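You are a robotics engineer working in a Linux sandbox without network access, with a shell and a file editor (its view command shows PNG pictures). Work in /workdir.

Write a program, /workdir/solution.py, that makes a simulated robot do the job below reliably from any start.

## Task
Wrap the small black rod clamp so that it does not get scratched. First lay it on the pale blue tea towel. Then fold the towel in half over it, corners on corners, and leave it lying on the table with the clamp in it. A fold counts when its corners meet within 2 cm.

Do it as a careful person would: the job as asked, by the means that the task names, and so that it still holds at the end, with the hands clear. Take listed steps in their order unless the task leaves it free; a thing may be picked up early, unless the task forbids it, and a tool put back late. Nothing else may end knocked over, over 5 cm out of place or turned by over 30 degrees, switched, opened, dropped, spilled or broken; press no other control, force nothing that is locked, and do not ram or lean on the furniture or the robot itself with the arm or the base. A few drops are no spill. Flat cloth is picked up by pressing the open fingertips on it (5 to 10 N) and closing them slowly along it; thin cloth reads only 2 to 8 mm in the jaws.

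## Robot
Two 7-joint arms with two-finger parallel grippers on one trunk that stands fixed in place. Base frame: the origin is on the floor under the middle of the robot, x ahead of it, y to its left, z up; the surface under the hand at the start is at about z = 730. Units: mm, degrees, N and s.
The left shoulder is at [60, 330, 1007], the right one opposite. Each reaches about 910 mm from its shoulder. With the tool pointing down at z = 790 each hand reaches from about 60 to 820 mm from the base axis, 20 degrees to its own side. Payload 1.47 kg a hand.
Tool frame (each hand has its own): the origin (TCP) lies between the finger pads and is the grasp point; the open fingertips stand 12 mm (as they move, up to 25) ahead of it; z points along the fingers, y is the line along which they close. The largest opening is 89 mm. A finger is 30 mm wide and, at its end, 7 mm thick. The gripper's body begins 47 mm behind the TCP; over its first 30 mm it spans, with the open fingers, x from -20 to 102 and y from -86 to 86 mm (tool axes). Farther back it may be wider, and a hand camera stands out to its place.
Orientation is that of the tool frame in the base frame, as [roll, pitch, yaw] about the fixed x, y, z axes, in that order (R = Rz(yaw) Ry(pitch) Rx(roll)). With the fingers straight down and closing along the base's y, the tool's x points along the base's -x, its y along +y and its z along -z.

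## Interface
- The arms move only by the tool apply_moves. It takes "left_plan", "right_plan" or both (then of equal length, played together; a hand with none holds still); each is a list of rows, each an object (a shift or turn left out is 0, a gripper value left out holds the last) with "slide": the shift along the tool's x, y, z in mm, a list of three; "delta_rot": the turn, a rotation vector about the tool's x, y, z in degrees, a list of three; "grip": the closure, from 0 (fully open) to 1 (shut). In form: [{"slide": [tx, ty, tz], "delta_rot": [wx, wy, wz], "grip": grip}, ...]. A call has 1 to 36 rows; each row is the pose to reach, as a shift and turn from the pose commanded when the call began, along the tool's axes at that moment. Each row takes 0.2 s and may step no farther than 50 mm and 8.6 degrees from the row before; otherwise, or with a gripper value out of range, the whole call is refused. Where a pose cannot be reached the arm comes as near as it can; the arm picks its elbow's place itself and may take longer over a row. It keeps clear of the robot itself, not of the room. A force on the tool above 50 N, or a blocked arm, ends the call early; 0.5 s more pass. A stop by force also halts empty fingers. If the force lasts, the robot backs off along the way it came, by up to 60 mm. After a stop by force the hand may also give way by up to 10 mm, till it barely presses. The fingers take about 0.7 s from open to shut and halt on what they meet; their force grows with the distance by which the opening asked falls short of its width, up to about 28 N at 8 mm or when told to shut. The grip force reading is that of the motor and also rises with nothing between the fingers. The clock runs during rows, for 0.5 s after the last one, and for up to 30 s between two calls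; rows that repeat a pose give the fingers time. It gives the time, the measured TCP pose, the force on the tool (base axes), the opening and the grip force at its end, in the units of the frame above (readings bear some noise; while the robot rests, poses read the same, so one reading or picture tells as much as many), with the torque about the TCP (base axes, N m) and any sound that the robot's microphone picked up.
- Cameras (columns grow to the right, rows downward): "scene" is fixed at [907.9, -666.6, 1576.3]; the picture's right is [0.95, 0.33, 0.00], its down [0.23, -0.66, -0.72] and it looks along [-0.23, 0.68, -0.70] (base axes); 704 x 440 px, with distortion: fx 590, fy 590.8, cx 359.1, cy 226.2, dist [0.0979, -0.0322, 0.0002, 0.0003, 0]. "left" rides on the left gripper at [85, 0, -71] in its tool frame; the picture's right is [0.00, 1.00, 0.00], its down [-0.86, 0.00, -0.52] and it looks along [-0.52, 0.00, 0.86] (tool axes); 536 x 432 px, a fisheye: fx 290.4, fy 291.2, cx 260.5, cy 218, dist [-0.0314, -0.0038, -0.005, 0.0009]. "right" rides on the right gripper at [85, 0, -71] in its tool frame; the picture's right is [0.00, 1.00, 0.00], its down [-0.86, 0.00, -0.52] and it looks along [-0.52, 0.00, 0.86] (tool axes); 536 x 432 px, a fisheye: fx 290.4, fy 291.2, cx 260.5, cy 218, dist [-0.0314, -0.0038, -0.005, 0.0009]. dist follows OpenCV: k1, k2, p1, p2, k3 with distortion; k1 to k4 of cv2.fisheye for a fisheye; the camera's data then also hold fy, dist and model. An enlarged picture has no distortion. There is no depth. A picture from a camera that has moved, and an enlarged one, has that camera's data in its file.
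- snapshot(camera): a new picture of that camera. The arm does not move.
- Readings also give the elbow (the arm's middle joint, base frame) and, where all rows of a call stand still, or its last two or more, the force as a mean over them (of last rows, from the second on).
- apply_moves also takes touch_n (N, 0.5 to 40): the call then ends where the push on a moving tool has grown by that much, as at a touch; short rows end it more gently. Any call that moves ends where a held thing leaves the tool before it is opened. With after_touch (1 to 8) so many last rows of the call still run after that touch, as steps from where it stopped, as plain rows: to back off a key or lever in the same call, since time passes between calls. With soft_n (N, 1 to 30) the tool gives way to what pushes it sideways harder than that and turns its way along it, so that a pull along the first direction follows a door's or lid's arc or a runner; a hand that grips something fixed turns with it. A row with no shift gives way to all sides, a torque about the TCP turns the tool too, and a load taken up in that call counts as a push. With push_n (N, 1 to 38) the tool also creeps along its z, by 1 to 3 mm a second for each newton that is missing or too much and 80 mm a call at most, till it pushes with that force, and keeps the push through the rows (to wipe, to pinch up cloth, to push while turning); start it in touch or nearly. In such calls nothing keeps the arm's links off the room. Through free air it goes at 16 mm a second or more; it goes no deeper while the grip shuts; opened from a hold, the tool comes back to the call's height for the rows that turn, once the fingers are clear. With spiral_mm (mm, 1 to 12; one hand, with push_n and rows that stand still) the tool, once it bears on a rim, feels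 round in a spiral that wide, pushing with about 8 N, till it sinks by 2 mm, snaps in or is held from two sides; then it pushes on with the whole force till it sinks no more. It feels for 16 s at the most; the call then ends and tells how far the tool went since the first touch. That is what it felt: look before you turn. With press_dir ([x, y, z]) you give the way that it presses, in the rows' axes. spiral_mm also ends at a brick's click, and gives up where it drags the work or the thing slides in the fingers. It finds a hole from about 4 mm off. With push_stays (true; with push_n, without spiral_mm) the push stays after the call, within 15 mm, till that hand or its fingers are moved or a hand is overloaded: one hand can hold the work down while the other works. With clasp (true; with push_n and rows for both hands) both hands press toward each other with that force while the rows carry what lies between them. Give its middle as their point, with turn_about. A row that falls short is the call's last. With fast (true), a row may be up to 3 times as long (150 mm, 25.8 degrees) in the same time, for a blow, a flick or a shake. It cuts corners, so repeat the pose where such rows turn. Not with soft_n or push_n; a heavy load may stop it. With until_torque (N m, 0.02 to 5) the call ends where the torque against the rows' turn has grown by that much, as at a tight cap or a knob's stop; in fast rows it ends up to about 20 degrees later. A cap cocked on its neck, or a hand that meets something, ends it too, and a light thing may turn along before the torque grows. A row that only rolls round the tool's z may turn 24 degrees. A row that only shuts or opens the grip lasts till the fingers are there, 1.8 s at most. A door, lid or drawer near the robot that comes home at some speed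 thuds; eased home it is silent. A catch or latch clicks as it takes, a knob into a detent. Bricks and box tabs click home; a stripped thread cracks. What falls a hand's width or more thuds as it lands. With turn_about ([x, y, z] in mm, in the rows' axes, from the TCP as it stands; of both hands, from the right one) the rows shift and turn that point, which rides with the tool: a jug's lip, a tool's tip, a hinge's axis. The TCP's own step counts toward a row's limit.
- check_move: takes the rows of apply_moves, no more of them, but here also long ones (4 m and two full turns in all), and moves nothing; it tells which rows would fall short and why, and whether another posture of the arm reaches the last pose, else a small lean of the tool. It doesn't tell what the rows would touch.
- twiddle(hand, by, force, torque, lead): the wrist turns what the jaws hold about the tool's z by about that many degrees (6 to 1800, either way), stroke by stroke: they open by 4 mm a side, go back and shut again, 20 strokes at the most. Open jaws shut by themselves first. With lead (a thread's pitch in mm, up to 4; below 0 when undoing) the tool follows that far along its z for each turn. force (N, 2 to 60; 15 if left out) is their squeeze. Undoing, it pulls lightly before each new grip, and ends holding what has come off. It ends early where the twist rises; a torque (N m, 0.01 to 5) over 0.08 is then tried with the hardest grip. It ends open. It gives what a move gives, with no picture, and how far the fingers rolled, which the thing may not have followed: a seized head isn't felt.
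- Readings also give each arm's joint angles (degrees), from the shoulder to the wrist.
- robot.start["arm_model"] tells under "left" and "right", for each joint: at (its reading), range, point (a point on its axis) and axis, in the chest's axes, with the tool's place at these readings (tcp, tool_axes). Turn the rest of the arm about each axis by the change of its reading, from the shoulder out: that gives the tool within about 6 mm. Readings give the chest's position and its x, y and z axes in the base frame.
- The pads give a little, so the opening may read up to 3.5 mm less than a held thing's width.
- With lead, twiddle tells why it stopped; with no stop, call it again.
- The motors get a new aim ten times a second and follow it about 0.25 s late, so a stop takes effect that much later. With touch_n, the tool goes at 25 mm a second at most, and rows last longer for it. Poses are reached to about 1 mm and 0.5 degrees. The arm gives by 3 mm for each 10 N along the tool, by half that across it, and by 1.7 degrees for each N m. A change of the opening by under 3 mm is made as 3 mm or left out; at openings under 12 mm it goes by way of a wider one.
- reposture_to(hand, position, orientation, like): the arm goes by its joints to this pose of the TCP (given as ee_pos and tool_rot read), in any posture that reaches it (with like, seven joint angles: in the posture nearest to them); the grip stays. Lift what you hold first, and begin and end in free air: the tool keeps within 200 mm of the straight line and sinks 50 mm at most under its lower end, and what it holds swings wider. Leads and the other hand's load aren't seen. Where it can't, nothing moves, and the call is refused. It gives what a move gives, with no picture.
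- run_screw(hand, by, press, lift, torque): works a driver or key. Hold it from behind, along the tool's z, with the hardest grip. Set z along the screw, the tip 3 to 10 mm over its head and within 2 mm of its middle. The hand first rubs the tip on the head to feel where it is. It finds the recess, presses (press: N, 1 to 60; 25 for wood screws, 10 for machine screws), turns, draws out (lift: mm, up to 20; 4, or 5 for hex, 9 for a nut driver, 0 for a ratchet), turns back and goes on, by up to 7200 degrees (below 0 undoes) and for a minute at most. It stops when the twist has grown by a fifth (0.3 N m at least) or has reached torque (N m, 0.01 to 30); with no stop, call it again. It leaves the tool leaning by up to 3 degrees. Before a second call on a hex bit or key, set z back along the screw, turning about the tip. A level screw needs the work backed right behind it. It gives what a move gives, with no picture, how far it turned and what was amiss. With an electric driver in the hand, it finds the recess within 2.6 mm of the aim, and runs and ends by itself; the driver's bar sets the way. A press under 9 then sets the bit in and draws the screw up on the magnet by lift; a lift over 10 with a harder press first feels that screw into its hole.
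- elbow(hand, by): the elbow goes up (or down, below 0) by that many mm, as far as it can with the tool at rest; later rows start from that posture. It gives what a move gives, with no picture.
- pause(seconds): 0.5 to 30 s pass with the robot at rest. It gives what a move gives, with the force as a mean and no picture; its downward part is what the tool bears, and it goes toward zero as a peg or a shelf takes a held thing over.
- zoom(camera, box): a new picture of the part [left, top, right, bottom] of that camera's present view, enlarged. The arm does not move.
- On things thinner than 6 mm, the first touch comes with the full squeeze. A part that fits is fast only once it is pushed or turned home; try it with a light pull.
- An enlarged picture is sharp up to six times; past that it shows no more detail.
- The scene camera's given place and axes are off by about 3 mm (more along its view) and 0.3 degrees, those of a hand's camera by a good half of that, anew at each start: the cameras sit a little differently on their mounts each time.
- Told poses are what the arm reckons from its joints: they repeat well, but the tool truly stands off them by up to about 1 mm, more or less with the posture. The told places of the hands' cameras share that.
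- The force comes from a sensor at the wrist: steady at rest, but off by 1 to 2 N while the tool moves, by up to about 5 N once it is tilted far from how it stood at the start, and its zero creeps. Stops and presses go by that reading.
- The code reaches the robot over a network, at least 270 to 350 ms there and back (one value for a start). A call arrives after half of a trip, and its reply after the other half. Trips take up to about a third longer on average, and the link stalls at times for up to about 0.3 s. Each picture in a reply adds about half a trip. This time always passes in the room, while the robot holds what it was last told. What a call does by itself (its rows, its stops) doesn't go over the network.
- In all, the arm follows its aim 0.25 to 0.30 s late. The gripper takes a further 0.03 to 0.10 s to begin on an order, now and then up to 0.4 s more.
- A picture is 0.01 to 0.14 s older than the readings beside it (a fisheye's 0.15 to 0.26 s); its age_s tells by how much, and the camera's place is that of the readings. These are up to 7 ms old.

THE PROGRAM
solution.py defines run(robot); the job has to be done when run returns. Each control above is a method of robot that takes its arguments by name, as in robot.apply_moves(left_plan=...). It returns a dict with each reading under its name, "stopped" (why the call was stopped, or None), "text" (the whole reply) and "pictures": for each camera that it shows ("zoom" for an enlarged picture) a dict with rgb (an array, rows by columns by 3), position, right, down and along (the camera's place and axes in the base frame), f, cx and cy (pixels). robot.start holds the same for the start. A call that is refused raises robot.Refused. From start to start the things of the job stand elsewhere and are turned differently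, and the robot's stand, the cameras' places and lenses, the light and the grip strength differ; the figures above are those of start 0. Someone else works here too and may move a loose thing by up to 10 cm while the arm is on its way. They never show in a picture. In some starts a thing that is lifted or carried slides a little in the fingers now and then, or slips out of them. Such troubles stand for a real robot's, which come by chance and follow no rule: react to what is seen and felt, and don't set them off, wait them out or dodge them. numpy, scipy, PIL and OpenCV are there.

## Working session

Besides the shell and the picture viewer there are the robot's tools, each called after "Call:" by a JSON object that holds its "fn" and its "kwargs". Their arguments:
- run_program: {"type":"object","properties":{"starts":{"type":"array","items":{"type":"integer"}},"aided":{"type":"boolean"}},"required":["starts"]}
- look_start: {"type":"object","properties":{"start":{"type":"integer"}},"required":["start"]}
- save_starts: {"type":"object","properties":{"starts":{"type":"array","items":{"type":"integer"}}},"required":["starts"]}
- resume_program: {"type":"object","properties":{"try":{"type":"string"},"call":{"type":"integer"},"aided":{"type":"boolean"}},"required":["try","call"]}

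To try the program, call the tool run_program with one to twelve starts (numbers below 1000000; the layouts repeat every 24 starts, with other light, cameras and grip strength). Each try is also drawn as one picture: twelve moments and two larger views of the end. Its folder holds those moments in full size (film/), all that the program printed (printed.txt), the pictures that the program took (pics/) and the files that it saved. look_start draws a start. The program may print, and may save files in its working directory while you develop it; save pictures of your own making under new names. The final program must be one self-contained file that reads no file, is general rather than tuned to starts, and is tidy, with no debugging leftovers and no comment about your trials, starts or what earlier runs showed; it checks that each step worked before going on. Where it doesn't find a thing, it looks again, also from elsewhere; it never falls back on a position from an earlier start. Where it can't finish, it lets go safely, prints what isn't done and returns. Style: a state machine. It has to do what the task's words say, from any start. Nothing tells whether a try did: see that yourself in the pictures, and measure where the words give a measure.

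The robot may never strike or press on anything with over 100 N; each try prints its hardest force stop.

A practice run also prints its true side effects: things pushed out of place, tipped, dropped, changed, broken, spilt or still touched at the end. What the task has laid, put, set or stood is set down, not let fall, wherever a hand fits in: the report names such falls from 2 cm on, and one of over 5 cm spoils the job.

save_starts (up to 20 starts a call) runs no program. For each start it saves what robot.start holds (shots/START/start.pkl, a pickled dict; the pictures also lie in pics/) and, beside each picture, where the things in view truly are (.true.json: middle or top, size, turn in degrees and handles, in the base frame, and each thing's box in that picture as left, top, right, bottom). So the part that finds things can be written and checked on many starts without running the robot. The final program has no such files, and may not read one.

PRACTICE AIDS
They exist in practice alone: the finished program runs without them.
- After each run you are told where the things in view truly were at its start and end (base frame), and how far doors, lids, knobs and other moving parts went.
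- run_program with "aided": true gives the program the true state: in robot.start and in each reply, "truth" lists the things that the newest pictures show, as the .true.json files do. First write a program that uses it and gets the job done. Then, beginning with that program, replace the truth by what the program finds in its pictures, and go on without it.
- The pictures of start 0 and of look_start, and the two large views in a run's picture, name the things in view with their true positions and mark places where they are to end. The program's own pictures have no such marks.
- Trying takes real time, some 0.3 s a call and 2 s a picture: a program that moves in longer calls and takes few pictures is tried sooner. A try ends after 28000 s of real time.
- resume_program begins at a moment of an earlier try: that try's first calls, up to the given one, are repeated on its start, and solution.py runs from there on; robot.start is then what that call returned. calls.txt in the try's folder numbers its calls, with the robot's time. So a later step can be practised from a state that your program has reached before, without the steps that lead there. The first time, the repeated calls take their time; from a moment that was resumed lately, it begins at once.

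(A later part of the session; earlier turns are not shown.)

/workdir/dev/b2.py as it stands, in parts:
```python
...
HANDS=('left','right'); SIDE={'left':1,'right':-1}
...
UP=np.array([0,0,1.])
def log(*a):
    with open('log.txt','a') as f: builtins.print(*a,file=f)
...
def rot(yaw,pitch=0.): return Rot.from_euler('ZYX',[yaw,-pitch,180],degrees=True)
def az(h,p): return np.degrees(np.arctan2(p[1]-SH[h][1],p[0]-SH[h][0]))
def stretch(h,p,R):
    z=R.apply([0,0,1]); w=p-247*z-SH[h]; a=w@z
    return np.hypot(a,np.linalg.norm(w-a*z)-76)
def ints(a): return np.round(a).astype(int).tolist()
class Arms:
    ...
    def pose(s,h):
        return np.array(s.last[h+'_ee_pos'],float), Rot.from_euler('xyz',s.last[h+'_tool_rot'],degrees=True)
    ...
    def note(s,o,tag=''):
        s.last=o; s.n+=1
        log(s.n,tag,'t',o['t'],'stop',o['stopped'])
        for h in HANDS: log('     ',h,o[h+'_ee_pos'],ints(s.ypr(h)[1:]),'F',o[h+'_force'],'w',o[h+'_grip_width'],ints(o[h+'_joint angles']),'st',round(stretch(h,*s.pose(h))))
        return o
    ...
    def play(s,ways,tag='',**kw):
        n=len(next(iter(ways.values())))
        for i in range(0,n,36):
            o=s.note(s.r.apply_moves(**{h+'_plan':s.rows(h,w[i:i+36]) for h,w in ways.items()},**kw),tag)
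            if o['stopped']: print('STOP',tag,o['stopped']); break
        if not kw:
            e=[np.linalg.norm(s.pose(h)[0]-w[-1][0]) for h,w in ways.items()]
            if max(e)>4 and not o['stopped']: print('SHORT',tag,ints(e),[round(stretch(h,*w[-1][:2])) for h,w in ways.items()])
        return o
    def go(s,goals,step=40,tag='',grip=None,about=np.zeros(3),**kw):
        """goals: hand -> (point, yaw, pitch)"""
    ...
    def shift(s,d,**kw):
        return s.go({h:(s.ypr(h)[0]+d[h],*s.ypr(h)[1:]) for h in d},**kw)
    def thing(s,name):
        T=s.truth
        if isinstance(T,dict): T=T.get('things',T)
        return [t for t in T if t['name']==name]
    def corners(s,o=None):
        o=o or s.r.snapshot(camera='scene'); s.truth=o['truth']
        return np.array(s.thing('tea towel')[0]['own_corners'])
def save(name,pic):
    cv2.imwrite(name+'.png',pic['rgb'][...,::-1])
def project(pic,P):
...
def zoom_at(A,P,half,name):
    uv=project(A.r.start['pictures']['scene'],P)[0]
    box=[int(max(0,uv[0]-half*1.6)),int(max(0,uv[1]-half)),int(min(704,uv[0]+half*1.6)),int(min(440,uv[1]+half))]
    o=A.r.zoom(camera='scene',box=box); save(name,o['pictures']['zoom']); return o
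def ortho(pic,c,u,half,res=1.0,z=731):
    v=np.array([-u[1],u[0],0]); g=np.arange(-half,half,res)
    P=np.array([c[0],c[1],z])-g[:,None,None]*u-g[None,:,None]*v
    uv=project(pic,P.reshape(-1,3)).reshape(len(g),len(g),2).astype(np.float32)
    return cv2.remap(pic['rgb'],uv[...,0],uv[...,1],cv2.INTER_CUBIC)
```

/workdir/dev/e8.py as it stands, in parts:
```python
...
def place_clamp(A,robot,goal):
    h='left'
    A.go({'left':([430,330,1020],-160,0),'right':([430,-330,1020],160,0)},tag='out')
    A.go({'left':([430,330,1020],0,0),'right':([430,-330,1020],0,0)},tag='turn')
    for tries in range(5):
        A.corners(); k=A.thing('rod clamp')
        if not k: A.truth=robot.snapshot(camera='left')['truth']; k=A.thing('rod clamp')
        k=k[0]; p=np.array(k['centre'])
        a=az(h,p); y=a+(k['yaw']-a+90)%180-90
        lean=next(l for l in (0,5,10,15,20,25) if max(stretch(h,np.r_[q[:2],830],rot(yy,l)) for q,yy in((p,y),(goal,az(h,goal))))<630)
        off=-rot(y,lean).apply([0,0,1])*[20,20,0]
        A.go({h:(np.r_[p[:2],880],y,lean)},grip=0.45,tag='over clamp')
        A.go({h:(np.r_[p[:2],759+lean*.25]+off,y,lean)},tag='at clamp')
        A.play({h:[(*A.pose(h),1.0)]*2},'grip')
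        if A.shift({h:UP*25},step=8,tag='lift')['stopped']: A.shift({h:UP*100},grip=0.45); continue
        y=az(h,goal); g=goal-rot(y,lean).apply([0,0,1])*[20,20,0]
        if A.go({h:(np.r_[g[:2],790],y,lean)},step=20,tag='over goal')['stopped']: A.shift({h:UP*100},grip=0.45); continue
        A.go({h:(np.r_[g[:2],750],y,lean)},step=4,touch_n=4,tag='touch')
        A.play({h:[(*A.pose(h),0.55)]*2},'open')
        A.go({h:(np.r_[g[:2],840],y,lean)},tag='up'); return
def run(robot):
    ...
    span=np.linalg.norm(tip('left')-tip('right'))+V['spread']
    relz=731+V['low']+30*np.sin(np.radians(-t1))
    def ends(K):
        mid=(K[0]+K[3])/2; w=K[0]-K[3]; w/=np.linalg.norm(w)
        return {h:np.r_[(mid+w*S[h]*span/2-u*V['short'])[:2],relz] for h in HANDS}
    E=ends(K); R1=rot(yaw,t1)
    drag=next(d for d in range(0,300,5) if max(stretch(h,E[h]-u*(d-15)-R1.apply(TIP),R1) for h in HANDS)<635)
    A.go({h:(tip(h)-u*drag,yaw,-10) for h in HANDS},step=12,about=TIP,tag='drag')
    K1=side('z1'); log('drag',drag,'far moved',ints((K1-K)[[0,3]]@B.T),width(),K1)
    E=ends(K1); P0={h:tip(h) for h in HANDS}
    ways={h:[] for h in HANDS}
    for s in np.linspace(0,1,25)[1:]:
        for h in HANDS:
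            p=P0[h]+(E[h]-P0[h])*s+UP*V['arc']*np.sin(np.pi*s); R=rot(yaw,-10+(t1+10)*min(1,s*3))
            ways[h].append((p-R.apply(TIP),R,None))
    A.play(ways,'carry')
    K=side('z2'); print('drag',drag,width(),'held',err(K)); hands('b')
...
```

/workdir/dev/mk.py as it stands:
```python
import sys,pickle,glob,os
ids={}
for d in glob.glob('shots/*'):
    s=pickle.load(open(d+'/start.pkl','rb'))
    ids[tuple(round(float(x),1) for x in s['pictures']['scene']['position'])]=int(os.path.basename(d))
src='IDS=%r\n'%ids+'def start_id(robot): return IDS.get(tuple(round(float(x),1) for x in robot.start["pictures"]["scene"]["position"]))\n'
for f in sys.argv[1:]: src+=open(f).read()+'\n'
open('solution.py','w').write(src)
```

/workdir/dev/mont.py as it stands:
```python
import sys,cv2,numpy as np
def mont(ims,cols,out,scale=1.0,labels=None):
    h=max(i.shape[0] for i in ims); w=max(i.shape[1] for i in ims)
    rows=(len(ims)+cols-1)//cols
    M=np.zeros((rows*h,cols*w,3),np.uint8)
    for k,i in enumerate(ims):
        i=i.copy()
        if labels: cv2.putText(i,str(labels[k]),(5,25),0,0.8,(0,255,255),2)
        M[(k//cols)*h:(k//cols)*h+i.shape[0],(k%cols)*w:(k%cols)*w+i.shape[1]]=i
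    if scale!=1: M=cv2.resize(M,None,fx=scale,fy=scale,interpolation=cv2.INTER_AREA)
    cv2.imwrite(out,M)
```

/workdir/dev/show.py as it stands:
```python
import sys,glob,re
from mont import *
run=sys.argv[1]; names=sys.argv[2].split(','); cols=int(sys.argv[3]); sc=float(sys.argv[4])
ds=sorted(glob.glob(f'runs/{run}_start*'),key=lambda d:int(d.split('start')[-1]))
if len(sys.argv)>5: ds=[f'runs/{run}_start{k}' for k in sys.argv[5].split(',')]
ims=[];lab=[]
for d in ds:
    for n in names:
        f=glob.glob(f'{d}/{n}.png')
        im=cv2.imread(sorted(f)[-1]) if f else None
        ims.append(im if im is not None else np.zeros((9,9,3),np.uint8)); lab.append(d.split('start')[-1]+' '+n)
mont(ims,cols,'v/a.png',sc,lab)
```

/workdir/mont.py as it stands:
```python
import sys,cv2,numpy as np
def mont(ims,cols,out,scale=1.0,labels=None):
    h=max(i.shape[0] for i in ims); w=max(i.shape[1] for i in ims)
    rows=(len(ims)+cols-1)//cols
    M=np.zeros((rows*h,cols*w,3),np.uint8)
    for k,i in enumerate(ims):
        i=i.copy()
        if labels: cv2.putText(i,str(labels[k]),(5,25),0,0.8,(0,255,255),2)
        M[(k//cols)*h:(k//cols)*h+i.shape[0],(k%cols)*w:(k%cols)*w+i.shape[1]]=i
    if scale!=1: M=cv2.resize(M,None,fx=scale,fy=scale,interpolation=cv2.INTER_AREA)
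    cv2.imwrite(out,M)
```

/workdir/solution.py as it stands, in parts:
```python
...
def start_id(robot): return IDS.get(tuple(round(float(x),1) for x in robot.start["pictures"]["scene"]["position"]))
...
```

View /workdir/v/a.png

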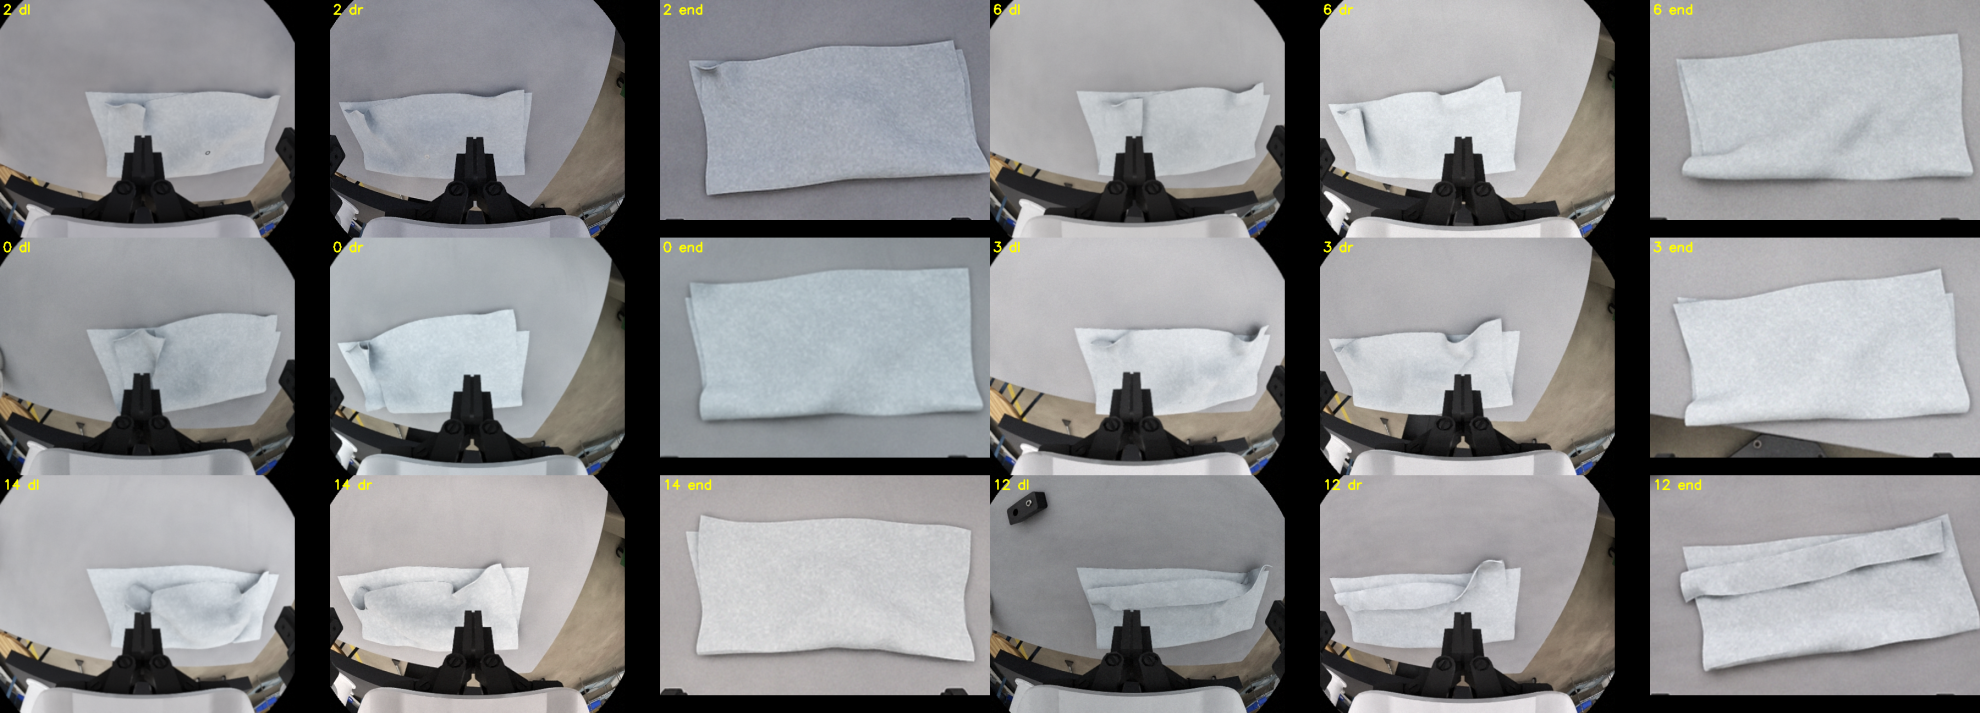

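```bash
cd /workdir && cat > dev/kin.py <<'EOF'
import pickle,numpy as np
from scipy.optimize import least_squares
exec(open('dev/b2.py').read())
M=pickle.load(open('shots/0/start.pkl','rb'))['arm_model']
def fk(h,q):
    m=M[h]; T=np.eye(4); pts=[]
    for a,p,d in zip(m['axis'],m['point'],np.array(q)-m['at']):
        pts.append(T[:3,:3]@p+T[:3,3])
        R=Rot.from_rotvec(np.array(a)*np.radians(d)).as_matrix(); J=np.eye(4); J[:3,:3]=R; J[:3,3]=p-R@p; T=T@J
    return T[:3,:3]@m['tcp']+T[:3,3]+[0,0,1007],Rot.from_matrix(T[:3,:3]@np.array(m['tool_axes']).T),np.array(pts)+[0,0,1007]
def ik(h,p,R,q0,fix=None):
    def f(q):
        a,b,_=fk(h,q); r=np.r_[a-p,(b.inv()*R).as_rotvec(degrees=True)*3,(q-q0)*0.01]
        return r if fix is None else np.r_[r,q[fix[0]]-fix[1]]
    s=least_squares(f,q0); return s.x,np.linalg.norm(s.fun[:6])
if __name__=='__main__':
    for h,q in (('left',[-56,-63,125,141,61,-3,36]),('right',[-101,-55,127,161,-7,-62,53]),('right',[-156,-15,173,138,-156,8,163]),('right',[-94,-35,116,165,-26,-40,51]),('left',[42,14,6,142,-85,30,135]),('left',[-113,-51,127,80,48,55,-24]),('right',[-145,-66,148,55,30,102,-3])):
        p,R,P=fk(h,q); print(h,q,ints(p),'elbow',ints(P[3]),'wrist',ints(P[5]))
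    for h,ps in (('right',[(427,-191),(427,-241),(477,-191),(527,-141),(527,-241)]),('left',[(391,50),(391,0),(391,100),(491,0)])):
        for p in ps:
            for j5 in (-60,-80,-100):
                q,e=ik(h,np.r_[p,764],rot(9.6,35),np.array([10,40,40,135,j5,35,120.]),(4,j5)); print(h,p,ints(q),round(e,1),'elbow',ints(fk(h,q)[2][3]))
EOF
python3 dev/kin.py
```

```text
left [-56, -63, 125, 141, 61, -3, 36] [430, 46, 762] elbow [-58, 78, 1113] wrist [197, 53, 874]
right [-101, -55, 127, 161, -7, -62, 53] [467, -197, 762] elbow [150, -85, 1149] wrist [261, -290, 887]
right [-156, -15, 173, 138, -156, 8, 163] [472, -193, 763] elbow [178, -284, 1276] wrist [395, -226, 1007]
right [-94, -35, 116, 165, -26, -40, 51] [425, -186, 763] elbow [120, -147, 1234] wrist [258, -276, 938]
left [42, 14, 6, 142, -85, 30, 135] [387, 46, 764] elbow [147, 245, 1279] wrist [283, 84, 998]
left [-113, -51, 127, 80, 48, 55, -24] [653, -31, 882] elbow [195, 119, 1167] wrist [523, 10, 1101]
right [-145, -66, 148, 55, 30, 102, -3] [562, -126, 764] elbow [310, -189, 1085] wrist [643, -108, 1008]
right (427, -191) [97, 80, -84, 156, -54, -68, 102] 4.2 elbow [76, -36, 1050]
right (427, -191) [-59, 23, 73, 151, -107, 25, 102] 26.9 elbow [169, -413, 1271]
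right (427, -191) [-68, 39, 79, 154, -118, 38, 102] 14.1 elbow [181, -487, 1229]
right (427, -241) [86, 75, -81, 159, -52, -71, 87] 5.8 elbow [132, -49, 1075]
right (427, -241) [-81, 38, 81, 155, -111, 32, 86] 27.0 elbow [141, -508, 1232]
right (427, -241) [-84, 50, 81, 158, -121, 41, 86] 15.6 elbow [135, -553, 1189]
right (477, -191) [88, 74, -81, 147, -56, -63, 98] 3.1 elbow [124, -48, 1079]
right (477, -191) [86, 65, -81, 145, -64, -55, 98] 13.3 elbow [129, -64, 1122]
right (477, -191) [-59, 38, 70, 145, -116, 33, 98] 13.3 elbow [203, -470, 1227]
right (527, -141) [83, 61, -74, 135, -60, -46, 99] 0.1 elbow [144, -74, 1135]
right (527, -141) [81, 58, -74, 131, -70, -41, 106] 10.5 elbow [149, -85, 1151]
right (527, -141) [-20, 28, 39, 131, -110, 20, 106] 10.5 elbow [232, -359, 1248]
right (527, -241) [70, 65, -75, 140, -57, -59, 85] 2.5 elbow [201, -93, 1120]
right (527, -241) [67, 55, -73, 138, -65, -50, 85] 13.0 elbow [205, -121, 1162]
right (527, -241) [-63, 43, 65, 138, -115, 29, 85] 13.0 elbow [201, -501, 1206]
left (391, 50) [108, 28, -62, 145, -60, 7, 121] 0.0 elbow [54, 165, 1255]
left (391, 50) [74, 16, -28, 142, -80, 22, 134] 0.1 elbow [117, 217, 1277]
left (391, 50) [-21, 39, 72, 142, -100, 62, 134] 0.0 elbow [263, 355, 1223]
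left (391, 0) [93, 24, -42, 137, -60, 18, 122] 0.0 elbow [86, 172, 1258]
left (391, 0) [37, 20, 16, 134, -80, 36, 133] 0.0 elbow [168, 231, 1266]
left (391, 0) [-13, 49, 72, 134, -100, 72, 133] 0.0 elbow [298, 333, 1186]
left (391, 100) [-64, -35, 104, 153, -60, -5, 120] 0.0 elbow [26, 147, 1240]
left (391, 100) [111, 28, -72, 149, -80, 2, 136] 0.0 elbow [52, 168, 1257]
left (391, 100) [-25, 23, 66, 149, -100, 45, 136] 0.0 elbow [201, 342, 1269]
left (491, 0) [70, 30, -30, 124, -60, 16, 112] 0.0 elbow [149, 163, 1237]
left (491, 0) [32, 28, 11, 122, -80, 32, 122] 0.0 elbow [209, 225, 1242]
left (491, 0) [-11, 48, 61, 122, -100, 62, 122] 0.0 elbow [299, 328, 1184]
```

```bash
cd /workdir && tail -22 runs/012_start3/calls.txt | head -12; tail -33 runs/012_start3/log.txt | grep -E "^[0-9]" | cut -c1-60; cat > dev/e9.py <<'EOF'
def run(robot):
    A=Arms(robot); S=SIDE
    K=A.corners(); v=K[0]-K[3]; v/=np.linalg.norm(v); u=np.array([v[1],-v[0],0]); B=np.stack([u,v,UP]); yaw=np.degrees(np.arctan2(u[1],u[0]))
    def rep(tag):
        k=A.corners(); print(tag,str(ints(np.array([k[1]-k[0],k[2]-k[3]])@B.T)).replace(' ',''),'bot',str(ints((k-K)[[0,3]]@B[:2].T)).replace(' ','')); return k
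    def press(P,n,**kw):
        A.go({h:(P[h]+UP*70,yaw,0) for h in P},grip=1); A.go({h:(P[h]+UP*33,yaw,0) for h in P})
        A.play({h:[(*A.pose(h),None)]*8 for h in P},push_n=n,tag='press',**kw)
    def view(tag,h):
        k=A.corners(); q=k[0 if h=='left' else 3]
        A.go({h:(q-u*40+UP*90,yaw,0)}); pic=robot.snapshot(camera=h)['pictures'][h]; uv=project(pic,q)[0]
        save(tag,robot.zoom(camera=h,box=ints([uv[0]-80,uv[1]-50,uv[0]+80,uv[1]+70]))['pictures']['zoom'])
    rep('start'); view('v0','left'); view('w0','right')
    press({'left':K[0]-u*18-v*72,'right':K[3]-u*18+v*72},3); rep('pressed')
    A.shift({h:v*S[h]*15 for h in HANDS},step=3,push_n=3); rep('15')
    A.shift({h:v*S[h]*15 for h in HANDS},step=3,push_n=3); rep('30')
    A.play({'right':[(*A.pose('right'),None)]*4},push_n=9,push_stays=True)
    for k in range(3): A.shift({'left':v*15+u*3},step=3,push_n=2); rep('left')
    A.shift({'left':UP*40}); k=rep('up'); view('v1','left')
    press({'left':k[1]*[1,1,0]+[0,0,731]-u*10-v*8},10); rep('pat'); A.shift({'left':UP*40}); k=rep('up'); view('v2','left')
    press({'left':k[0]-u*18-v*45},9,push_stays=True)
    A.shift({'right':UP*1.5})
    for k in range(3): A.shift({'right':-v*15+u*3},step=3,push_n=2); rep('right')
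    A.shift({h:UP*60 for h in HANDS}); rep('up'); view('w1','right'); robot.pause(seconds=10); rep('later')
EOF
python3 dev/mk.py dev/b2.py dev/e9.py
```

```text
24 55.5 s snapshot
25 56.1 s snapshot
26 58.4 s apply_moves
27 58.9 s snapshot
28 59.4 s snapshot
29 60.0 s snapshot
30 62.4 s apply_moves
31 62.9 s snapshot
32 65.2 s apply_moves
33 65.6 s snapshot
34 66.2 s snapshot
35 68.0 s apply_moves
18 carry t 54.5 stop None
19 open t 58.4 stop None
20 leave t 62.4 stop None
21  t 65.2 stop None
22  t 68.0 stop None
23  t 69.3 stop None
24  t 71.5 stop None
25 press t 74.9 stop None
26 iron t 79.8 stop None
27  t 81.9 stop None
28 away t 85.9 stop None
```

Call:
{"fn": "resume_program", "kwargs": {"try": "012_start3", "call": 31, "aided": true}}

```text
start 3: the program ran to its end; ended at 141 s after 59 calls; force stops 0; side effects: none; picture: runs/013_start3/film.png
truly, at the start (base frame, mm): rod clamp middle [763.0, 228.0, 742.0], turned 135.0 degrees; tea towel middle [649.0, -1.0, 731.0], its own corners [[778.0, 179.0, 731.0], [480.0, 129.0, 731.0], [525.0, -172.0, 731.0], [823.0, -121.0, 731.0]], 100% lying open; tea table top top [765.0, 350.0, 730.0], turned -90.0 degrees; mug middle [506.0, 380.0, 777.0], turned -140.0 degrees; mug middle [686.0, 450.0, 777.0], turned -100.0 degrees; mug middle [536.0, 550.0, 777.0], turned 180.0 degrees
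truly, at the end (base frame, mm): tea towel middle [492.0, -43.0, 736.0], its own corners [[528.0, 127.0, 731.0], [531.0, 112.0, 744.0], [591.0, -171.0, 743.0], [581.0, -173.0, 731.0]], 50% lying open; tea table top top [765.0, 350.0, 730.0], turned -90.0 degrees; mug middle [506.0, 380.0, 777.0], turned -140.0 degrees; mug middle [686.0, 450.0, 777.0], turned -100.0 degrees
start [[-13,-24,19],[19,30,16]] bot [[0,0],[0,0]]
pressed [[-20,-24,26],[21,33,4]] bot [[0,0],[1,0]]
15 [[-16,-21,28],[13,16,14]] bot [[-3,2],[2,0]]
30 [[-5,-4,9],[8,7,12]] bot [[-4,-9],[0,-10]]
left [[-5,-2,1],[8,7,12]] bot [[-2,-10],[1,-10]]
left [[-5,-2,0],[8,8,12]] bot [[-1,-10],[1,-11]]
left [[1,-15,13],[7,7,12]] bot [[0,-10],[2,-12]]
up [[0,-15,13],[8,8,12]] bot [[1,-10],[2,-13]]
pat [[3,-14,0],[8,8,12]] bot [[3,-13],[2,-13]]
SHORT  [7] [439]
up [[1,-14,13],[7,8,12]] bot [[3,-13],[3,-13]]
right [[0,-15,14],[6,1,0]] bot [[4,-15],[1,-17]]
right [[0,-15,14],[7,1,0]] bot [[4,-15],[2,-18]]
right [[0,-15,13],[10,0,0]] bot [[4,-15],[2,-18]]
SHORT  [6, 2] [452, 460]
up [[0,-15,13],[10,0,12]] bot [[3,-13],[4,-15]]
later [[0,-15,13],[10,0,12]] bot [[3,-13],[4,-15]]
```

```bash
cd /workdir && python3 dev/show.py 013 v0,v1,v2,w0,w1 3 0.8
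```

```text
(no output)
```

View /workdir/v/a.png

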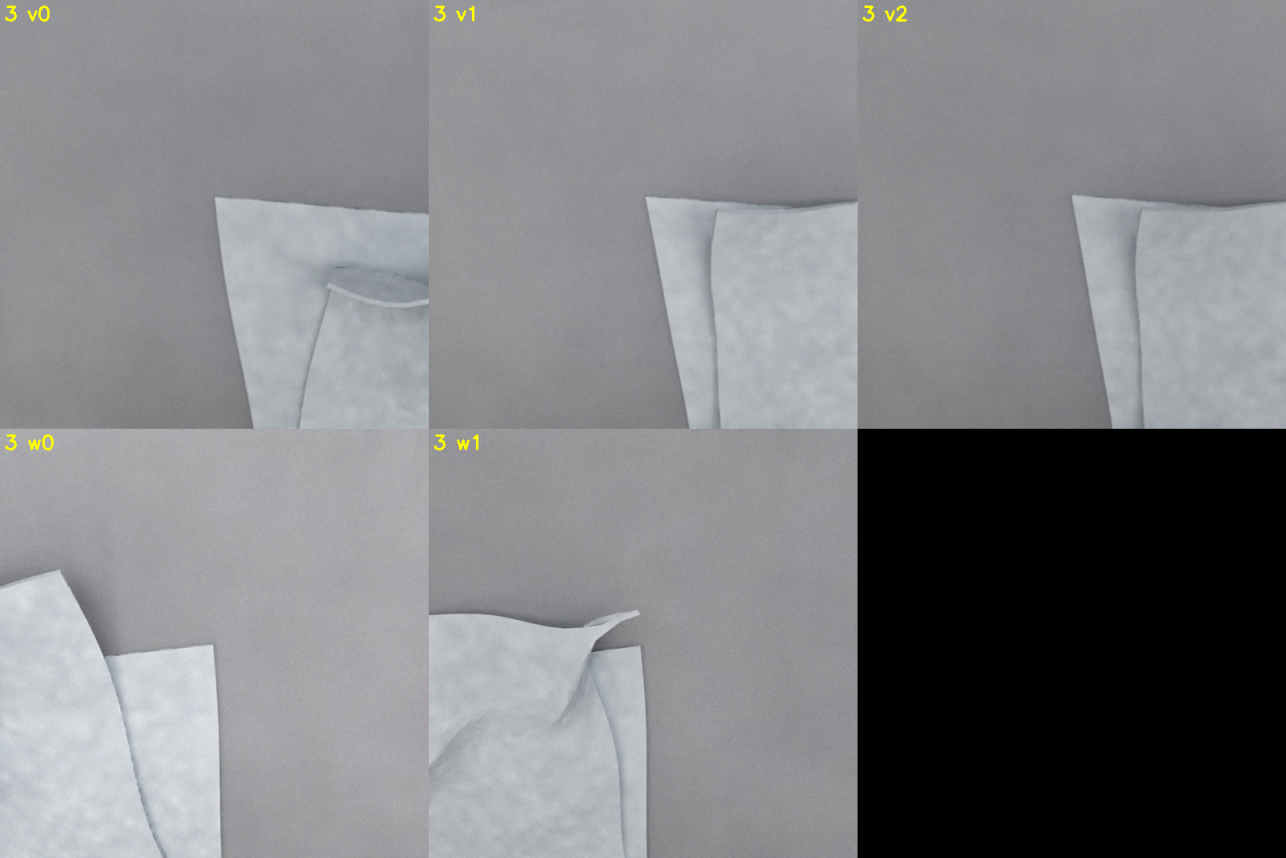

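```bash
cd /workdir && cat > dev/e10.py <<'EOF'
DEF=dict(t0=35,t1=-33,iu=(7,7),d=(6,6),W=(48,48),low=6,short=(27,38),arc=60,push=7,ow=60,lift=45,wd=(0.6,0.8),spread=0,iron=48,hold=0,iron_n=3,iru=18,irv=72)
LIKE={'left':[0,35,50,138,-95,50,130],'right':[-60,40,75,145,-115,35,100]}
def place_clamp(A,robot,goal):
    h='left'
    A.go({'left':([430,330,1020],-160,0),'right':([430,-330,1020],160,0)},tag='out')
    for k in HANDS: A.note(robot.reposture_to(hand=k,position=[430,330*SIDE[k],1020],orientation=[180,0,0],like=[-40,10,45,125,-10,70,0]),'home')
    def find():
        A.corners(); k=A.thing('rod clamp')
        if not k: A.truth=robot.snapshot(camera='left')['truth']; k=A.thing('rod clamp')
        return k[0]
    for tries in range(6):
        k=find(); p=np.array(k['centre'])
        a=az(h,p); y=a+(k['yaw']-a+90)%180-90
        lean=next(l for l in (0,5,10,15,20,25) if max(stretch(h,np.r_[q[:2],830],rot(yy,l)) for q,yy in((p,y),(goal,az(h,goal))))<630)
        off=-rot(y,lean).apply([0,0,1])*[20,20,0]
        A.go({h:(np.r_[p[:2],880],y,lean)},grip=0.45,tag='over clamp')
        if np.linalg.norm(find()['centre']-p)>3: continue
        A.go({h:(np.r_[p[:2],759+lean*.25]+off,y,lean)},tag='at clamp')
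        A.play({h:[(*A.pose(h),1.0)]*2},'grip')
        if A.last['left_grip_width']<20 or A.shift({h:UP*25},step=8,tag='lift')['stopped']: A.shift({h:UP*100},grip=0.45); continue
        y=az(h,goal); g=goal-rot(y,lean).apply([0,0,1])*[20,20,0]
        if A.go({h:(np.r_[g[:2],790],y,lean)},step=20,tag='over goal')['stopped']: A.shift({h:UP*100},grip=0.45); continue
        A.go({h:(np.r_[g[:2],750],y,lean)},step=4,touch_n=4,tag='touch')
        A.play({h:[(*A.pose(h),0.55)]*2},'open')
        A.go({h:(np.r_[g[:2],840],y,lean)},tag='up'); return
def run(robot):
    A=Arms(robot)
    V=dict(DEF,**VAR[start_id(robot)]); print(VAR[start_id(robot)])
    P2=lambda k:dict(zip(HANDS,V[k]))
    def hands(tag):
        for h in HANDS:
            pic=robot.snapshot(camera=h)['pictures'][h]; save(tag+h[0],pic); pickle.dump(pic,open(tag+h[0]+'.pkl','wb'))
    C=A.corners(robot.start); c=C.mean(0)
    u=(C[0]+C[3]-C[1]-C[2]); u/=np.linalg.norm(u)
    place_clamp(A,robot,c+u*55)
    C=A.corners(); c=C.mean(0); N={'left':C[1],'right':C[2]}
    u=(C[0]+C[3]-C[1]-C[2]); u/=np.linalg.norm(u); v=np.array([-u[1],u[0],0]); yaw=np.degrees(np.arctan2(u[1],u[0]))
    B=np.stack([u,v,UP]); S=SIDE
    err=lambda K:str(ints(np.array([K[1]-K[0],K[2]-K[3]])@B.T)).replace(' ','').replace('[[','').replace(']]','').replace('],[','|')
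    width=lambda:[A.last[h+'_grip_width'] for h in HANDS]
    W=P2('W'); TIP=np.array([-15,0,24.]); t0=V['t0']; t1=V['t1']
    def tip(h,T=TIP): p,R=A.pose(h); return p+R.apply(T)
    G={h:N[h]+u*P2('iu')[h]-v*S[h]*(P2('d')[h]+W[h]/2) for h in HANDS}
    A.go({h:(G[h]+UP*150+v*S[h]*60,yaw,10) for h in HANDS},about=TIP,tag='above')
    for h in HANDS:
        R=rot(yaw,t0)
        A.note(robot.reposture_to(hand=h,position=(G[h]+UP*130+v*S[h]*30-R.apply(TIP)).tolist(),orientation=R.as_euler('xyz',degrees=True).tolist(),like=LIKE[h]),'posture')
    A.play({h:[(*A.pose(h),1-W[h]/89)] for h in HANDS},'width')
    A.go({h:(G[h]+UP*5,yaw,t0) for h in HANDS},about=TIP,tag='near')
    pd=[float(x) for x in A.pose('left')[1].inv().apply(-UP)]
    A.play({h:[(*A.pose(h),None)]*8 for h in HANDS},push_n=V['push'],press_dir=pd,tag='press')
    A.play({h:[(A.pose(h)[0]-v*S[h]*W[h]/2*s,A.pose(h)[1],1-W[h]/89*(1-s)) for s in list(np.linspace(0,1,13)[1:])+[1,1]] for h in HANDS},push_n=V['push'],press_dir=pd,tag='close')
    w0=width(); hands('a')
    A.shift({h:UP*20 for h in HANDS},step=7,tag='lift')
    A.go({h:(tip(h)+UP*(V['lift']-20),yaw,0) for h in HANDS},about=TIP,tag='pitch')
    K=A.corners()
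    if min(width())<0.3: print('lost',w0,width()); return
    span=np.linalg.norm(tip('left')-tip('right'))+V['spread']
    relz=731+V['low']+30*np.sin(np.radians(-t1))
    off=(P2('d')['right']+W['right']-P2('d')['left']-W['left'])/2
    def ends(K):
        mid=(K[0]+K[3])/2; w=K[0]-K[3]; w/=np.linalg.norm(w)
        return {h:np.r_[(mid+w*(S[h]*span/2+off)-u*(P2('short')[h]+P2('iu')[h]-7))[:2],relz] for h in HANDS}
    E=ends(K); R1=rot(yaw,t1)
    drag=next(d for d in range(0,300,5) if max(stretch(h,E[h]-u*(d-5)-R1.apply(TIP),R1) for h in HANDS)<635)
    A.go({h:(tip(h)-u*drag,yaw,-10) for h in HANDS},step=12,about=TIP,tag='drag')
    K1=A.corners(); log('drag',drag,'far moved',ints((K1-K)[[0,3]]@B.T),width(),K1)
    E=ends(K1); P0={h:tip(h) for h in HANDS}
    ways={h:[] for h in HANDS}
    for s in np.linspace(0,1,25)[1:]:
        for h in HANDS:
            p=P0[h]+(E[h]-P0[h])*s+UP*V['arc']*np.sin(np.pi*s); R=rot(yaw,-10+(t1+10)*min(1,s*3))
            ways[h].append((p-R.apply(TIP),R,None))
    A.play(ways,'carry')
    K=A.corners(); print(width(),'held',err(K),end=' '); hands('b'); log('corners',K)
    A.play({h:[(A.pose(h)[0]+v*S[h]*w/2*0.7,A.pose(h)[1],1-w/89) for w in np.linspace(12,V['ow'],6)] for h in HANDS},'open')
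    A.go({h:(A.pose(h)[0]+(u*V['wd'][0]+UP*V['wd'][1])*45,yaw,-15) for h in HANDS},step=8,tag='leave')
    K=A.corners(); print('fold',err(K),end=' ')
    P={'left':K[0]-u*V['iru']-v*V['irv'],'right':K[3]-u*V['iru']+v*V['irv']}
    back=u*45
    A.go({h:(P[h]+UP*110,yaw,0) for h in HANDS},grip=1); hands('d')
    A.go({h:(P[h]-back+UP*90,yaw,0) for h in HANDS})
    A.go({h:(P[h]-back+UP*36,yaw,0) for h in HANDS})
    A.go({h:(P[h]+UP*33,yaw,0) for h in HANDS},step=8)
    A.play({h:[(*A.pose(h),None)]*10 for h in HANDS},push_n=V['iron_n'],tag='press')
    A.shift({h:v*S[h]*V['iron'] for h in HANDS},step=3,push_n=V['iron_n'],tag='iron')
    if V['hold']: robot.pause(seconds=V['hold'])
    print('iron',err(A.corners()),end=' ')
    A.shift({h:UP*80 for h in HANDS},step=15)
    K=A.corners(); c2=(K[0]+K[3])/2-u*60; hands('e')
    A.go({'left':([450,350,1000],0,0),'right':(c2+[-70,0,230],yaw,25)},grip=0,tag='away')
    pic=robot.zoom(camera='right',box=[70,40,450,340])['pictures']['zoom']; pickle.dump(pic,open('end.pkl','wb'))
    cv2.imwrite('end.png',ortho(pic,c2,u,180,0.6)[100:500,:,::-1])
    K=A.corners(); print('END',err(K),'slid',ints((K-K1)[0]@v)); log('corners',K)
EOF
sed -i "s/if o\['stopped'\]: print('STOP',tag,o\['stopped'\]); break/if o['stopped']:\n                if tag!='touch': print('STOP',tag,o['stopped'][:70])\n                break/; s/if max(e)>4 /if max(e)>7 /" dev/b2.py
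cat > dev/var.py <<'EOF'
VAR={2:dict(hold=25),4:dict(d=(0,0),W=(54,54)),6:dict(d=(14,14),W=(44,44)),0:dict(d=(36,6)),3:dict(iu=(16,16)),12:dict(iu=(2,2)),14:dict(d=(20,20)),17:dict(iron=30)}
EOF
python3 dev/mk.py dev/b2.py dev/var.py dev/e10.py
```

```text
(no output)
```

Call:
{"fn": "run_program", "kwargs": {"starts": [2,4,6,0,3,12,14,17], "aided": true}}

```text
start 2: the program ran to its end; ended at 116 s after 52 calls; force stops 0; side effects: none; picture: runs/014_start2/film.png
truly, at the start (base frame, mm): rod clamp middle [347.0, 319.0, 742.0], turned 28.0 degrees; tea towel middle [549.0, -51.0, 731.0], its own corners [[678.0, 129.0, 731.0], [380.0, 79.0, 731.0], [425.0, -222.0, 731.0], [723.0, -171.0, 731.0]], 100% lying open; tea table top top [665.0, 300.0, 730.0], turned -90.0 degrees; mug middle [470.0, 369.0, 777.0], turned -140.0 degrees; mug middle [650.0, 439.0, 777.0], turned -100.0 degrees; mug middle [500.0, 539.0, 777.0], turned 180.0 degrees
truly, at the end (base frame, mm): tea towel middle [519.0, -56.0, 735.0], its own corners [[561.0, 111.0, 731.0], [563.0, 99.0, 743.0], [608.0, -190.0, 734.0], [610.0, -187.0, 731.0]], 51% lying open; tea table top top [665.0, 300.0, 730.0], turned -90.0 degrees; mug middle [470.0, 369.0, 777.0], turned -140.0 degrees; mug middle [500.0, 539.0, 777.0], turned 180.0 degrees; mug middle [650.0, 439.0, 777.0], turned -100.0 degrees; flask cup middle [850.0, 400.0, 962.0], turned -90.0 degrees; vacuum flask middle [850.0, 400.0, 856.0], turned -90.0 degrees
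{'hold': 25}
[2.4, 2.4] held -37,-33,19|-49,55,26 fold -9,-39,20|-1,25,8 iron -2,-5,1|-2,0,5 END 0,-12,12|-2,-3,3 slid -16

start 4: the program ran to its end; ended at 104 s after 59 calls; force stops 0; side effects: none; picture: runs/014_start4/film.png
truly, at the start (base frame, mm): rod clamp middle [352.0, 212.0, 742.0], turned 81.0 degrees; tea towel middle [549.0, -101.0, 731.0], its own corners [[678.0, 79.0, 731.0], [380.0, 29.0, 731.0], [425.0, -272.0, 731.0], [723.0, -221.0, 731.0]], 100% lying open; tea table top top [665.0, 250.0, 730.0], turned -90.0 degrees; mug middle [525.0, 280.0, 777.0], turned -140.0 degrees; mug middle [556.0, 450.0, 777.0], turned 180.0 degrees; mug middle [706.0, 350.0, 777.0], turned -100.0 degrees; flask cup middle [850.0, 350.0, 962.0], turned -90.0 degrees; vacuum flask middle [850.0, 350.0, 856.0], turned -90.0 degrees
truly, at the end (base frame, mm): tea towel middle [515.0, -98.0, 735.0], its own corners [[557.0, 68.0, 731.0], [548.0, 62.0, 745.0], [622.0, -218.0, 738.0], [602.0, -232.0, 731.0]], 52% lying open; tea table top top [665.0, 250.0, 730.0], turned -90.0 degrees; mug middle [525.0, 280.0, 777.0], turned -140.0 degrees; mug middle [556.0, 450.0, 777.0], turned 180.0 degrees; mug middle [706.0, 350.0, 777.0], turned -100.0 degrees; flask cup middle [850.0, 350.0, 962.0], turned -90.0 degrees; vacuum flask middle [850.0, 350.0, 856.0], turned -90.0 degrees
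{'d': (0, 0), 'W': (54, 54)}
STOP over goal stopped in row 6 (left hand): the held thing left the tool; the comman
[2.1, 2.7] held -46,-45,23|-44,56,26 fold -14,-37,26|-1,50,18 iron -13,4,1|23,9,11 END -10,-4,14|22,10,7 slid -2

start 6: the program ran to its end; ended at 94 s after 51 calls; force stops 0; side effects: none; picture: runs/014_start6/film.png
truly, at the start (base frame, mm): rod clamp middle [436.0, 205.0, 742.0], turned 155.0 degrees; tea towel middle [549.0, -1.0, 731.0], its own corners [[678.0, 179.0, 731.0], [380.0, 129.0, 731.0], [425.0, -172.0, 731.0], [723.0, -121.0, 731.0]], 100% lying open; tea table top top [665.0, 350.0, 730.0], turned -90.0 degrees; mug middle [569.0, 380.0, 777.0], turned -140.0 degrees; mug middle [599.0, 550.0, 777.0], turned 180.0 degrees; mug middle [749.0, 450.0, 777.0], turned -100.0 degrees; flask cup middle [850.0, 450.0, 962.0], turned -90.0 degrees; vacuum flask middle [850.0, 450.0, 856.0], turned -90.0 degrees
truly, at the end (base frame, mm): tea towel middle [529.0, -25.0, 736.0], its own corners [[562.0, 155.0, 731.0], [589.0, 113.0, 731.0], [617.0, -179.0, 731.0], [596.0, -147.0, 731.0]], 55% lying open; tea table top top [665.0, 350.0, 730.0], turned -90.0 degrees; mug middle [569.0, 380.0, 777.0], turned -140.0 degrees; mug middle [599.0, 550.0, 777.0], turned 180.0 degrees; mug middle [749.0, 450.0, 777.0], turned -100.0 degrees; flask cup middle [850.0, 450.0, 962.0], turned -90.0 degrees; vacuum flask middle [850.0, 450.0, 856.0], turned -90.0 degrees
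{'d': (14, 14), 'W': (44, 44)}
[2.5, 2.5] held -79,-52,21|-64,51,22 fold -77,-72,17|-26,25,39 iron 18,-53,22|28,-24,0 END 20,-46,0|15,-35,0 slid -2

start 0: the program ran to its end; ended at 92 s after 51 calls; force stops 0; side effects: none; picture: runs/014_start0/film.png
truly, at the start (base frame, mm): rod clamp middle [397.0, -37.0, 742.0], turned -14.0 degrees; tea towel middle [599.0, -51.0, 731.0], its own corners [[728.0, 129.0, 731.0], [430.0, 79.0, 731.0], [475.0, -222.0, 731.0], [773.0, -171.0, 731.0]], 100% lying open; tea table top top [715.0, 300.0, 730.0], turned -90.0 degrees; mug middle [443.0, 330.0, 777.0], turned -140.0 degrees; mug middle [623.0, 400.0, 777.0], turned -100.0 degrees; flask cup middle [900.0, 400.0, 962.0], turned -90.0 degrees; vacuum flask middle [900.0, 400.0, 856.0], turned -90.0 degrees; mug middle [473.0, 500.0, 777.0], turned 180.0 degrees
truly, at the end (base frame, mm): tea towel middle [516.0, -79.0, 735.0], its own corners [[551.0, 108.0, 731.0], [500.0, -30.0, 738.0], [580.0, -239.0, 735.0], [602.0, -188.0, 731.0]], 52% lying open; tea table top top [715.0, 300.0, 730.0], turned -90.0 degrees; mug middle [443.0, 330.0, 777.0], turned -140.0 degrees; mug middle [473.0, 500.0, 777.0], turned 180.0 degrees; mug middle [623.0, 400.0, 777.0], turned -100.0 degrees
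{'d': (36, 6)}
[2.3, 2.3] held -78,-89,21|-51,48,27 fold -83,-97,27|-8,9,12 iron -71,-129,9|-28,-46,2 END -73,-128,7|-30,-47,4 slid 7

start 3: the program ran to its end; ended at 97 s after 51 calls; force stops 0; side effects: none; picture: runs/014_start3/film.png
truly, at the start (base frame, mm): rod clamp middle [763.0, 228.0, 742.0], turned 135.0 degrees; tea towel middle [649.0, -1.0, 731.0], its own corners [[778.0, 179.0, 731.0], [480.0, 129.0, 731.0], [525.0, -172.0, 731.0], [823.0, -121.0, 731.0]], 100% lying open; tea table top top [765.0, 350.0, 730.0], turned -90.0 degrees; mug middle [506.0, 380.0, 777.0], turned -140.0 degrees; mug middle [686.0, 450.0, 777.0], turned -100.0 degrees; mug middle [536.0, 550.0, 777.0], turned 180.0 degrees
truly, at the end (base frame, mm): rod clamp middle [505.0, -13.0, 743.0], turned 146.0 degrees; tea towel middle [526.0, -20.0, 737.0], its own corners [[583.0, 144.0, 731.0], [508.0, 109.0, 734.0], [544.0, -159.0, 759.0], [603.0, -158.0, 731.0]], 46% lying open; tea table top top [765.0, 350.0, 730.0], turned -90.0 degrees; mug middle [506.0, 380.0, 777.0], turned -140.0 degrees; mug middle [536.0, 550.0, 777.0], turned 180.0 degrees; mug middle [686.0, 450.0, 777.0], turned -100.0 degrees
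{'iu': (16, 16)}
[2.9, 2.0] held -79,-35,26|-54,57,35 fold -100,-38,16|-66,27,17 iron -78,-22,3|-58,-1,19 END -80,-22,3|-58,9,28 slid -11

start 12: the program ran to its end; ended at 53 s after 26 calls; force stops 0; side effects: tea towel is still touched; picture: runs/014_start12/film.png
truly, at the start (base frame, mm): rod clamp middle [564.0, 238.0, 742.0], turned -7.0 degrees; tea towel middle [599.0, -51.0, 731.0], its own corners [[728.0, 129.0, 731.0], [430.0, 79.0, 731.0], [475.0, -222.0, 731.0], [773.0, -171.0, 731.0]], 100% lying open; tea table top top [715.0, 300.0, 730.0], turned -90.0 degrees; mug middle [431.0, 330.0, 777.0], turned -140.0 degrees; mug middle [461.0, 500.0, 777.0], turned 180.0 degrees; mug middle [612.0, 400.0, 777.0], turned -100.0 degrees
truly, at the end (base frame, mm): rod clamp middle [655.0, -37.0, 743.0], turned -33.0 degrees; tea towel middle [593.0, -49.0, 734.0], its own corners [[725.0, 124.0, 731.0], [429.0, 74.0, 731.0], [457.0, -170.0, 767.0], [751.0, -179.0, 731.0]], 95% lying open; tea table top top [715.0, 300.0, 730.0], turned -90.0 degrees; mug middle [431.0, 330.0, 777.0], turned -140.0 degrees; mug middle [612.0, 400.0, 777.0], turned -100.0 degrees
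{'iu': (2, 2)}
lost [0.0, 4.0] [0.0, 2.0]

start 14: the program ran to its end; ended at 107 s after 57 calls; force stops 0; side effects: none; picture: runs/014_start14/film.png
truly, at the start (base frame, mm): rod clamp middle [370.0, 155.0, 742.0], turned -110.0 degrees; tea towel middle [599.0, -51.0, 731.0], its own corners [[728.0, 129.0, 731.0], [430.0, 79.0, 731.0], [475.0, -222.0, 731.0], [773.0, -171.0, 731.0]], 100% lying open; tea table top top [715.0, 300.0, 730.0], turned -90.0 degrees; mug middle [562.0, 330.0, 777.0], turned -140.0 degrees
truly, at the end (base frame, mm): tea towel middle [531.0, -62.0, 735.0], its own corners [[579.0, 101.0, 731.0], [584.0, 96.0, 731.0], [616.0, -200.0, 733.0], [609.0, -198.0, 731.0]], 50% lying open; tea table top top [715.0, 300.0, 730.0], turned -90.0 degrees; mug middle [562.0, 330.0, 777.0], turned -140.0 degrees; mug middle [592.0, 500.0, 777.0], turned 180.0 degrees; mug middle [743.0, 400.0, 777.0], turned -100.0 degrees
{'d': (20, 20)}
[2.9, 2.4] held -73,-65,24|-61,72,21 fold -3,-32,9|0,35,17 iron 4,-2,3|9,1,11 END 4,-6,0|7,-3,2 slid -8

start 17: the program ran to its end; ended at 96 s after 51 calls; force stops 0; side effects: none; picture: runs/014_start17/film.png
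truly, at the start (base frame, mm): rod clamp middle [441.0, 254.0, 742.0], turned 114.0 degrees; tea towel middle [599.0, -51.0, 731.0], its own corners [[728.0, 129.0, 731.0], [430.0, 79.0, 731.0], [475.0, -222.0, 731.0], [773.0, -171.0, 731.0]], 100% lying open; tea table top top [715.0, 300.0, 730.0], turned -90.0 degrees; mug middle [520.0, 447.0, 777.0], turned -140.0 degrees; water cooler cold paddle middle [835.0, -595.0, 801.0], turned to -0.0 degrees (shut 0.0, open 22.0)
truly, at the end (base frame, mm): tea towel middle [533.0, -68.0, 735.0], its own corners [[577.0, 98.0, 731.0], [612.0, 67.0, 747.0], [612.0, -211.0, 731.0], [606.0, -200.0, 731.0]], 53% lying open; tea table top top [715.0, 300.0, 730.0], turned -90.0 degrees; mug middle [520.0, 447.0, 777.0], turned -140.0 degrees; mug middle [550.0, 617.0, 777.0], turned 180.0 degrees; mug middle [700.0, 517.0, 777.0], turned -100.0 degrees
truly, parts that move: water cooler cold paddle turns from 0 (shut) to 22 (open) degrees: -0 at the start, -0 to -0 on the way, -0 at the end
{'iron': 30}
[2.0, 2.9] held -43,-33,10|-47,53,26 fold -5,-39,17|-65,4,17 iron 25,-44,31|-23,14,36 END 29,-36,16|4,-12,0 slid -1
```

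```bash
cd /workdir && python3 dev/show.py 014 al,ar,bl,br,dl,end 6 0.55 2,6,14,17,3; grep -h -A2 -E "^[0-9]+ (near|carry|iron)" runs/014_start{2,17}/log.txt | cut -c1-150
```

```text
16 near t 40.4 stop None
      left [390.8, 50.5, 764.1] [10, 35] F [-0.3, 0.4, 0.7] w 48.4 [39, 14, 9, 142, -86, 31, 135] st 290
      right [425.1, -192.3, 764.5] [10, 35] F [0.5, 0.3, -0.1] w 48.0 [-62, 28, 74, 154, -132, 29, 120] st 206
--
22 carry t 60.2 stop None
      left [556.4, 71.0, 764.8] [9, -33] F [-0.3, -0.6, 0.3] w 2.4 [9, 58, 20, 66, 0, 86, 33] st 605
      right [581.4, -122.4, 764.2] [9, -33] F [0.0, 0.0, 0.3] w 2.4 [-1, 73, 49, 50, -35, 103, 26] st 629
--
30 iron t 82.1 stop None
      left [543.5, 95.6, 757.0] [10, 0] F [0.2, -2.1, 2.9] w 0.0 [10, 32, 16, 112, -14, 37, 45] st 461
      right [587.5, -151.0, 757.2] [10, 0] F [-0.6, 3.6, 2.4] w 0.0 [-28, 51, 54, 104, -51, 53, 41] st 480
--
16 near t 43.4 stop None
      left [439.8, 50.8, 763.9] [9, 35] F [-0.2, -0.5, -0.6] w 48.4 [33, 18, 9, 136, -87, 29, 131] st 319
      right [476.0, -190.7, 764.4] [10, 35] F [-0.6, -0.2, -0.6] w 47.6 [-58, 36, 68, 146, -127, 32, 108] st 251
--
22 carry t 65.3 stop None
      left [570.6, 42.4, 765.3] [10, -33] F [0.5, -0.7, 1.7] w 2.0 [10, 67, 26, 51, -5, 92, 38] st 629
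      right [582.0, -153.7, 764.2] [10, -34] F [-0.5, 0.9, 0.6] w 2.9 [-6, 72, 52, 54, -38, 103, 25] st 622
--
30 iron t 85.9 stop None
      left [565.1, 51.4, 757.0] [10, 0] F [0.2, -2.2, 2.7] w 0.0 [10, 39, 22, 101, -20, 43, 52] st 501
      right [582.0, -165.9, 757.8] [10, 0] F [-0.3, 2.8, 3.3] w 0.0 [-32, 52, 58, 106, -55, 55, 42] st 471
```

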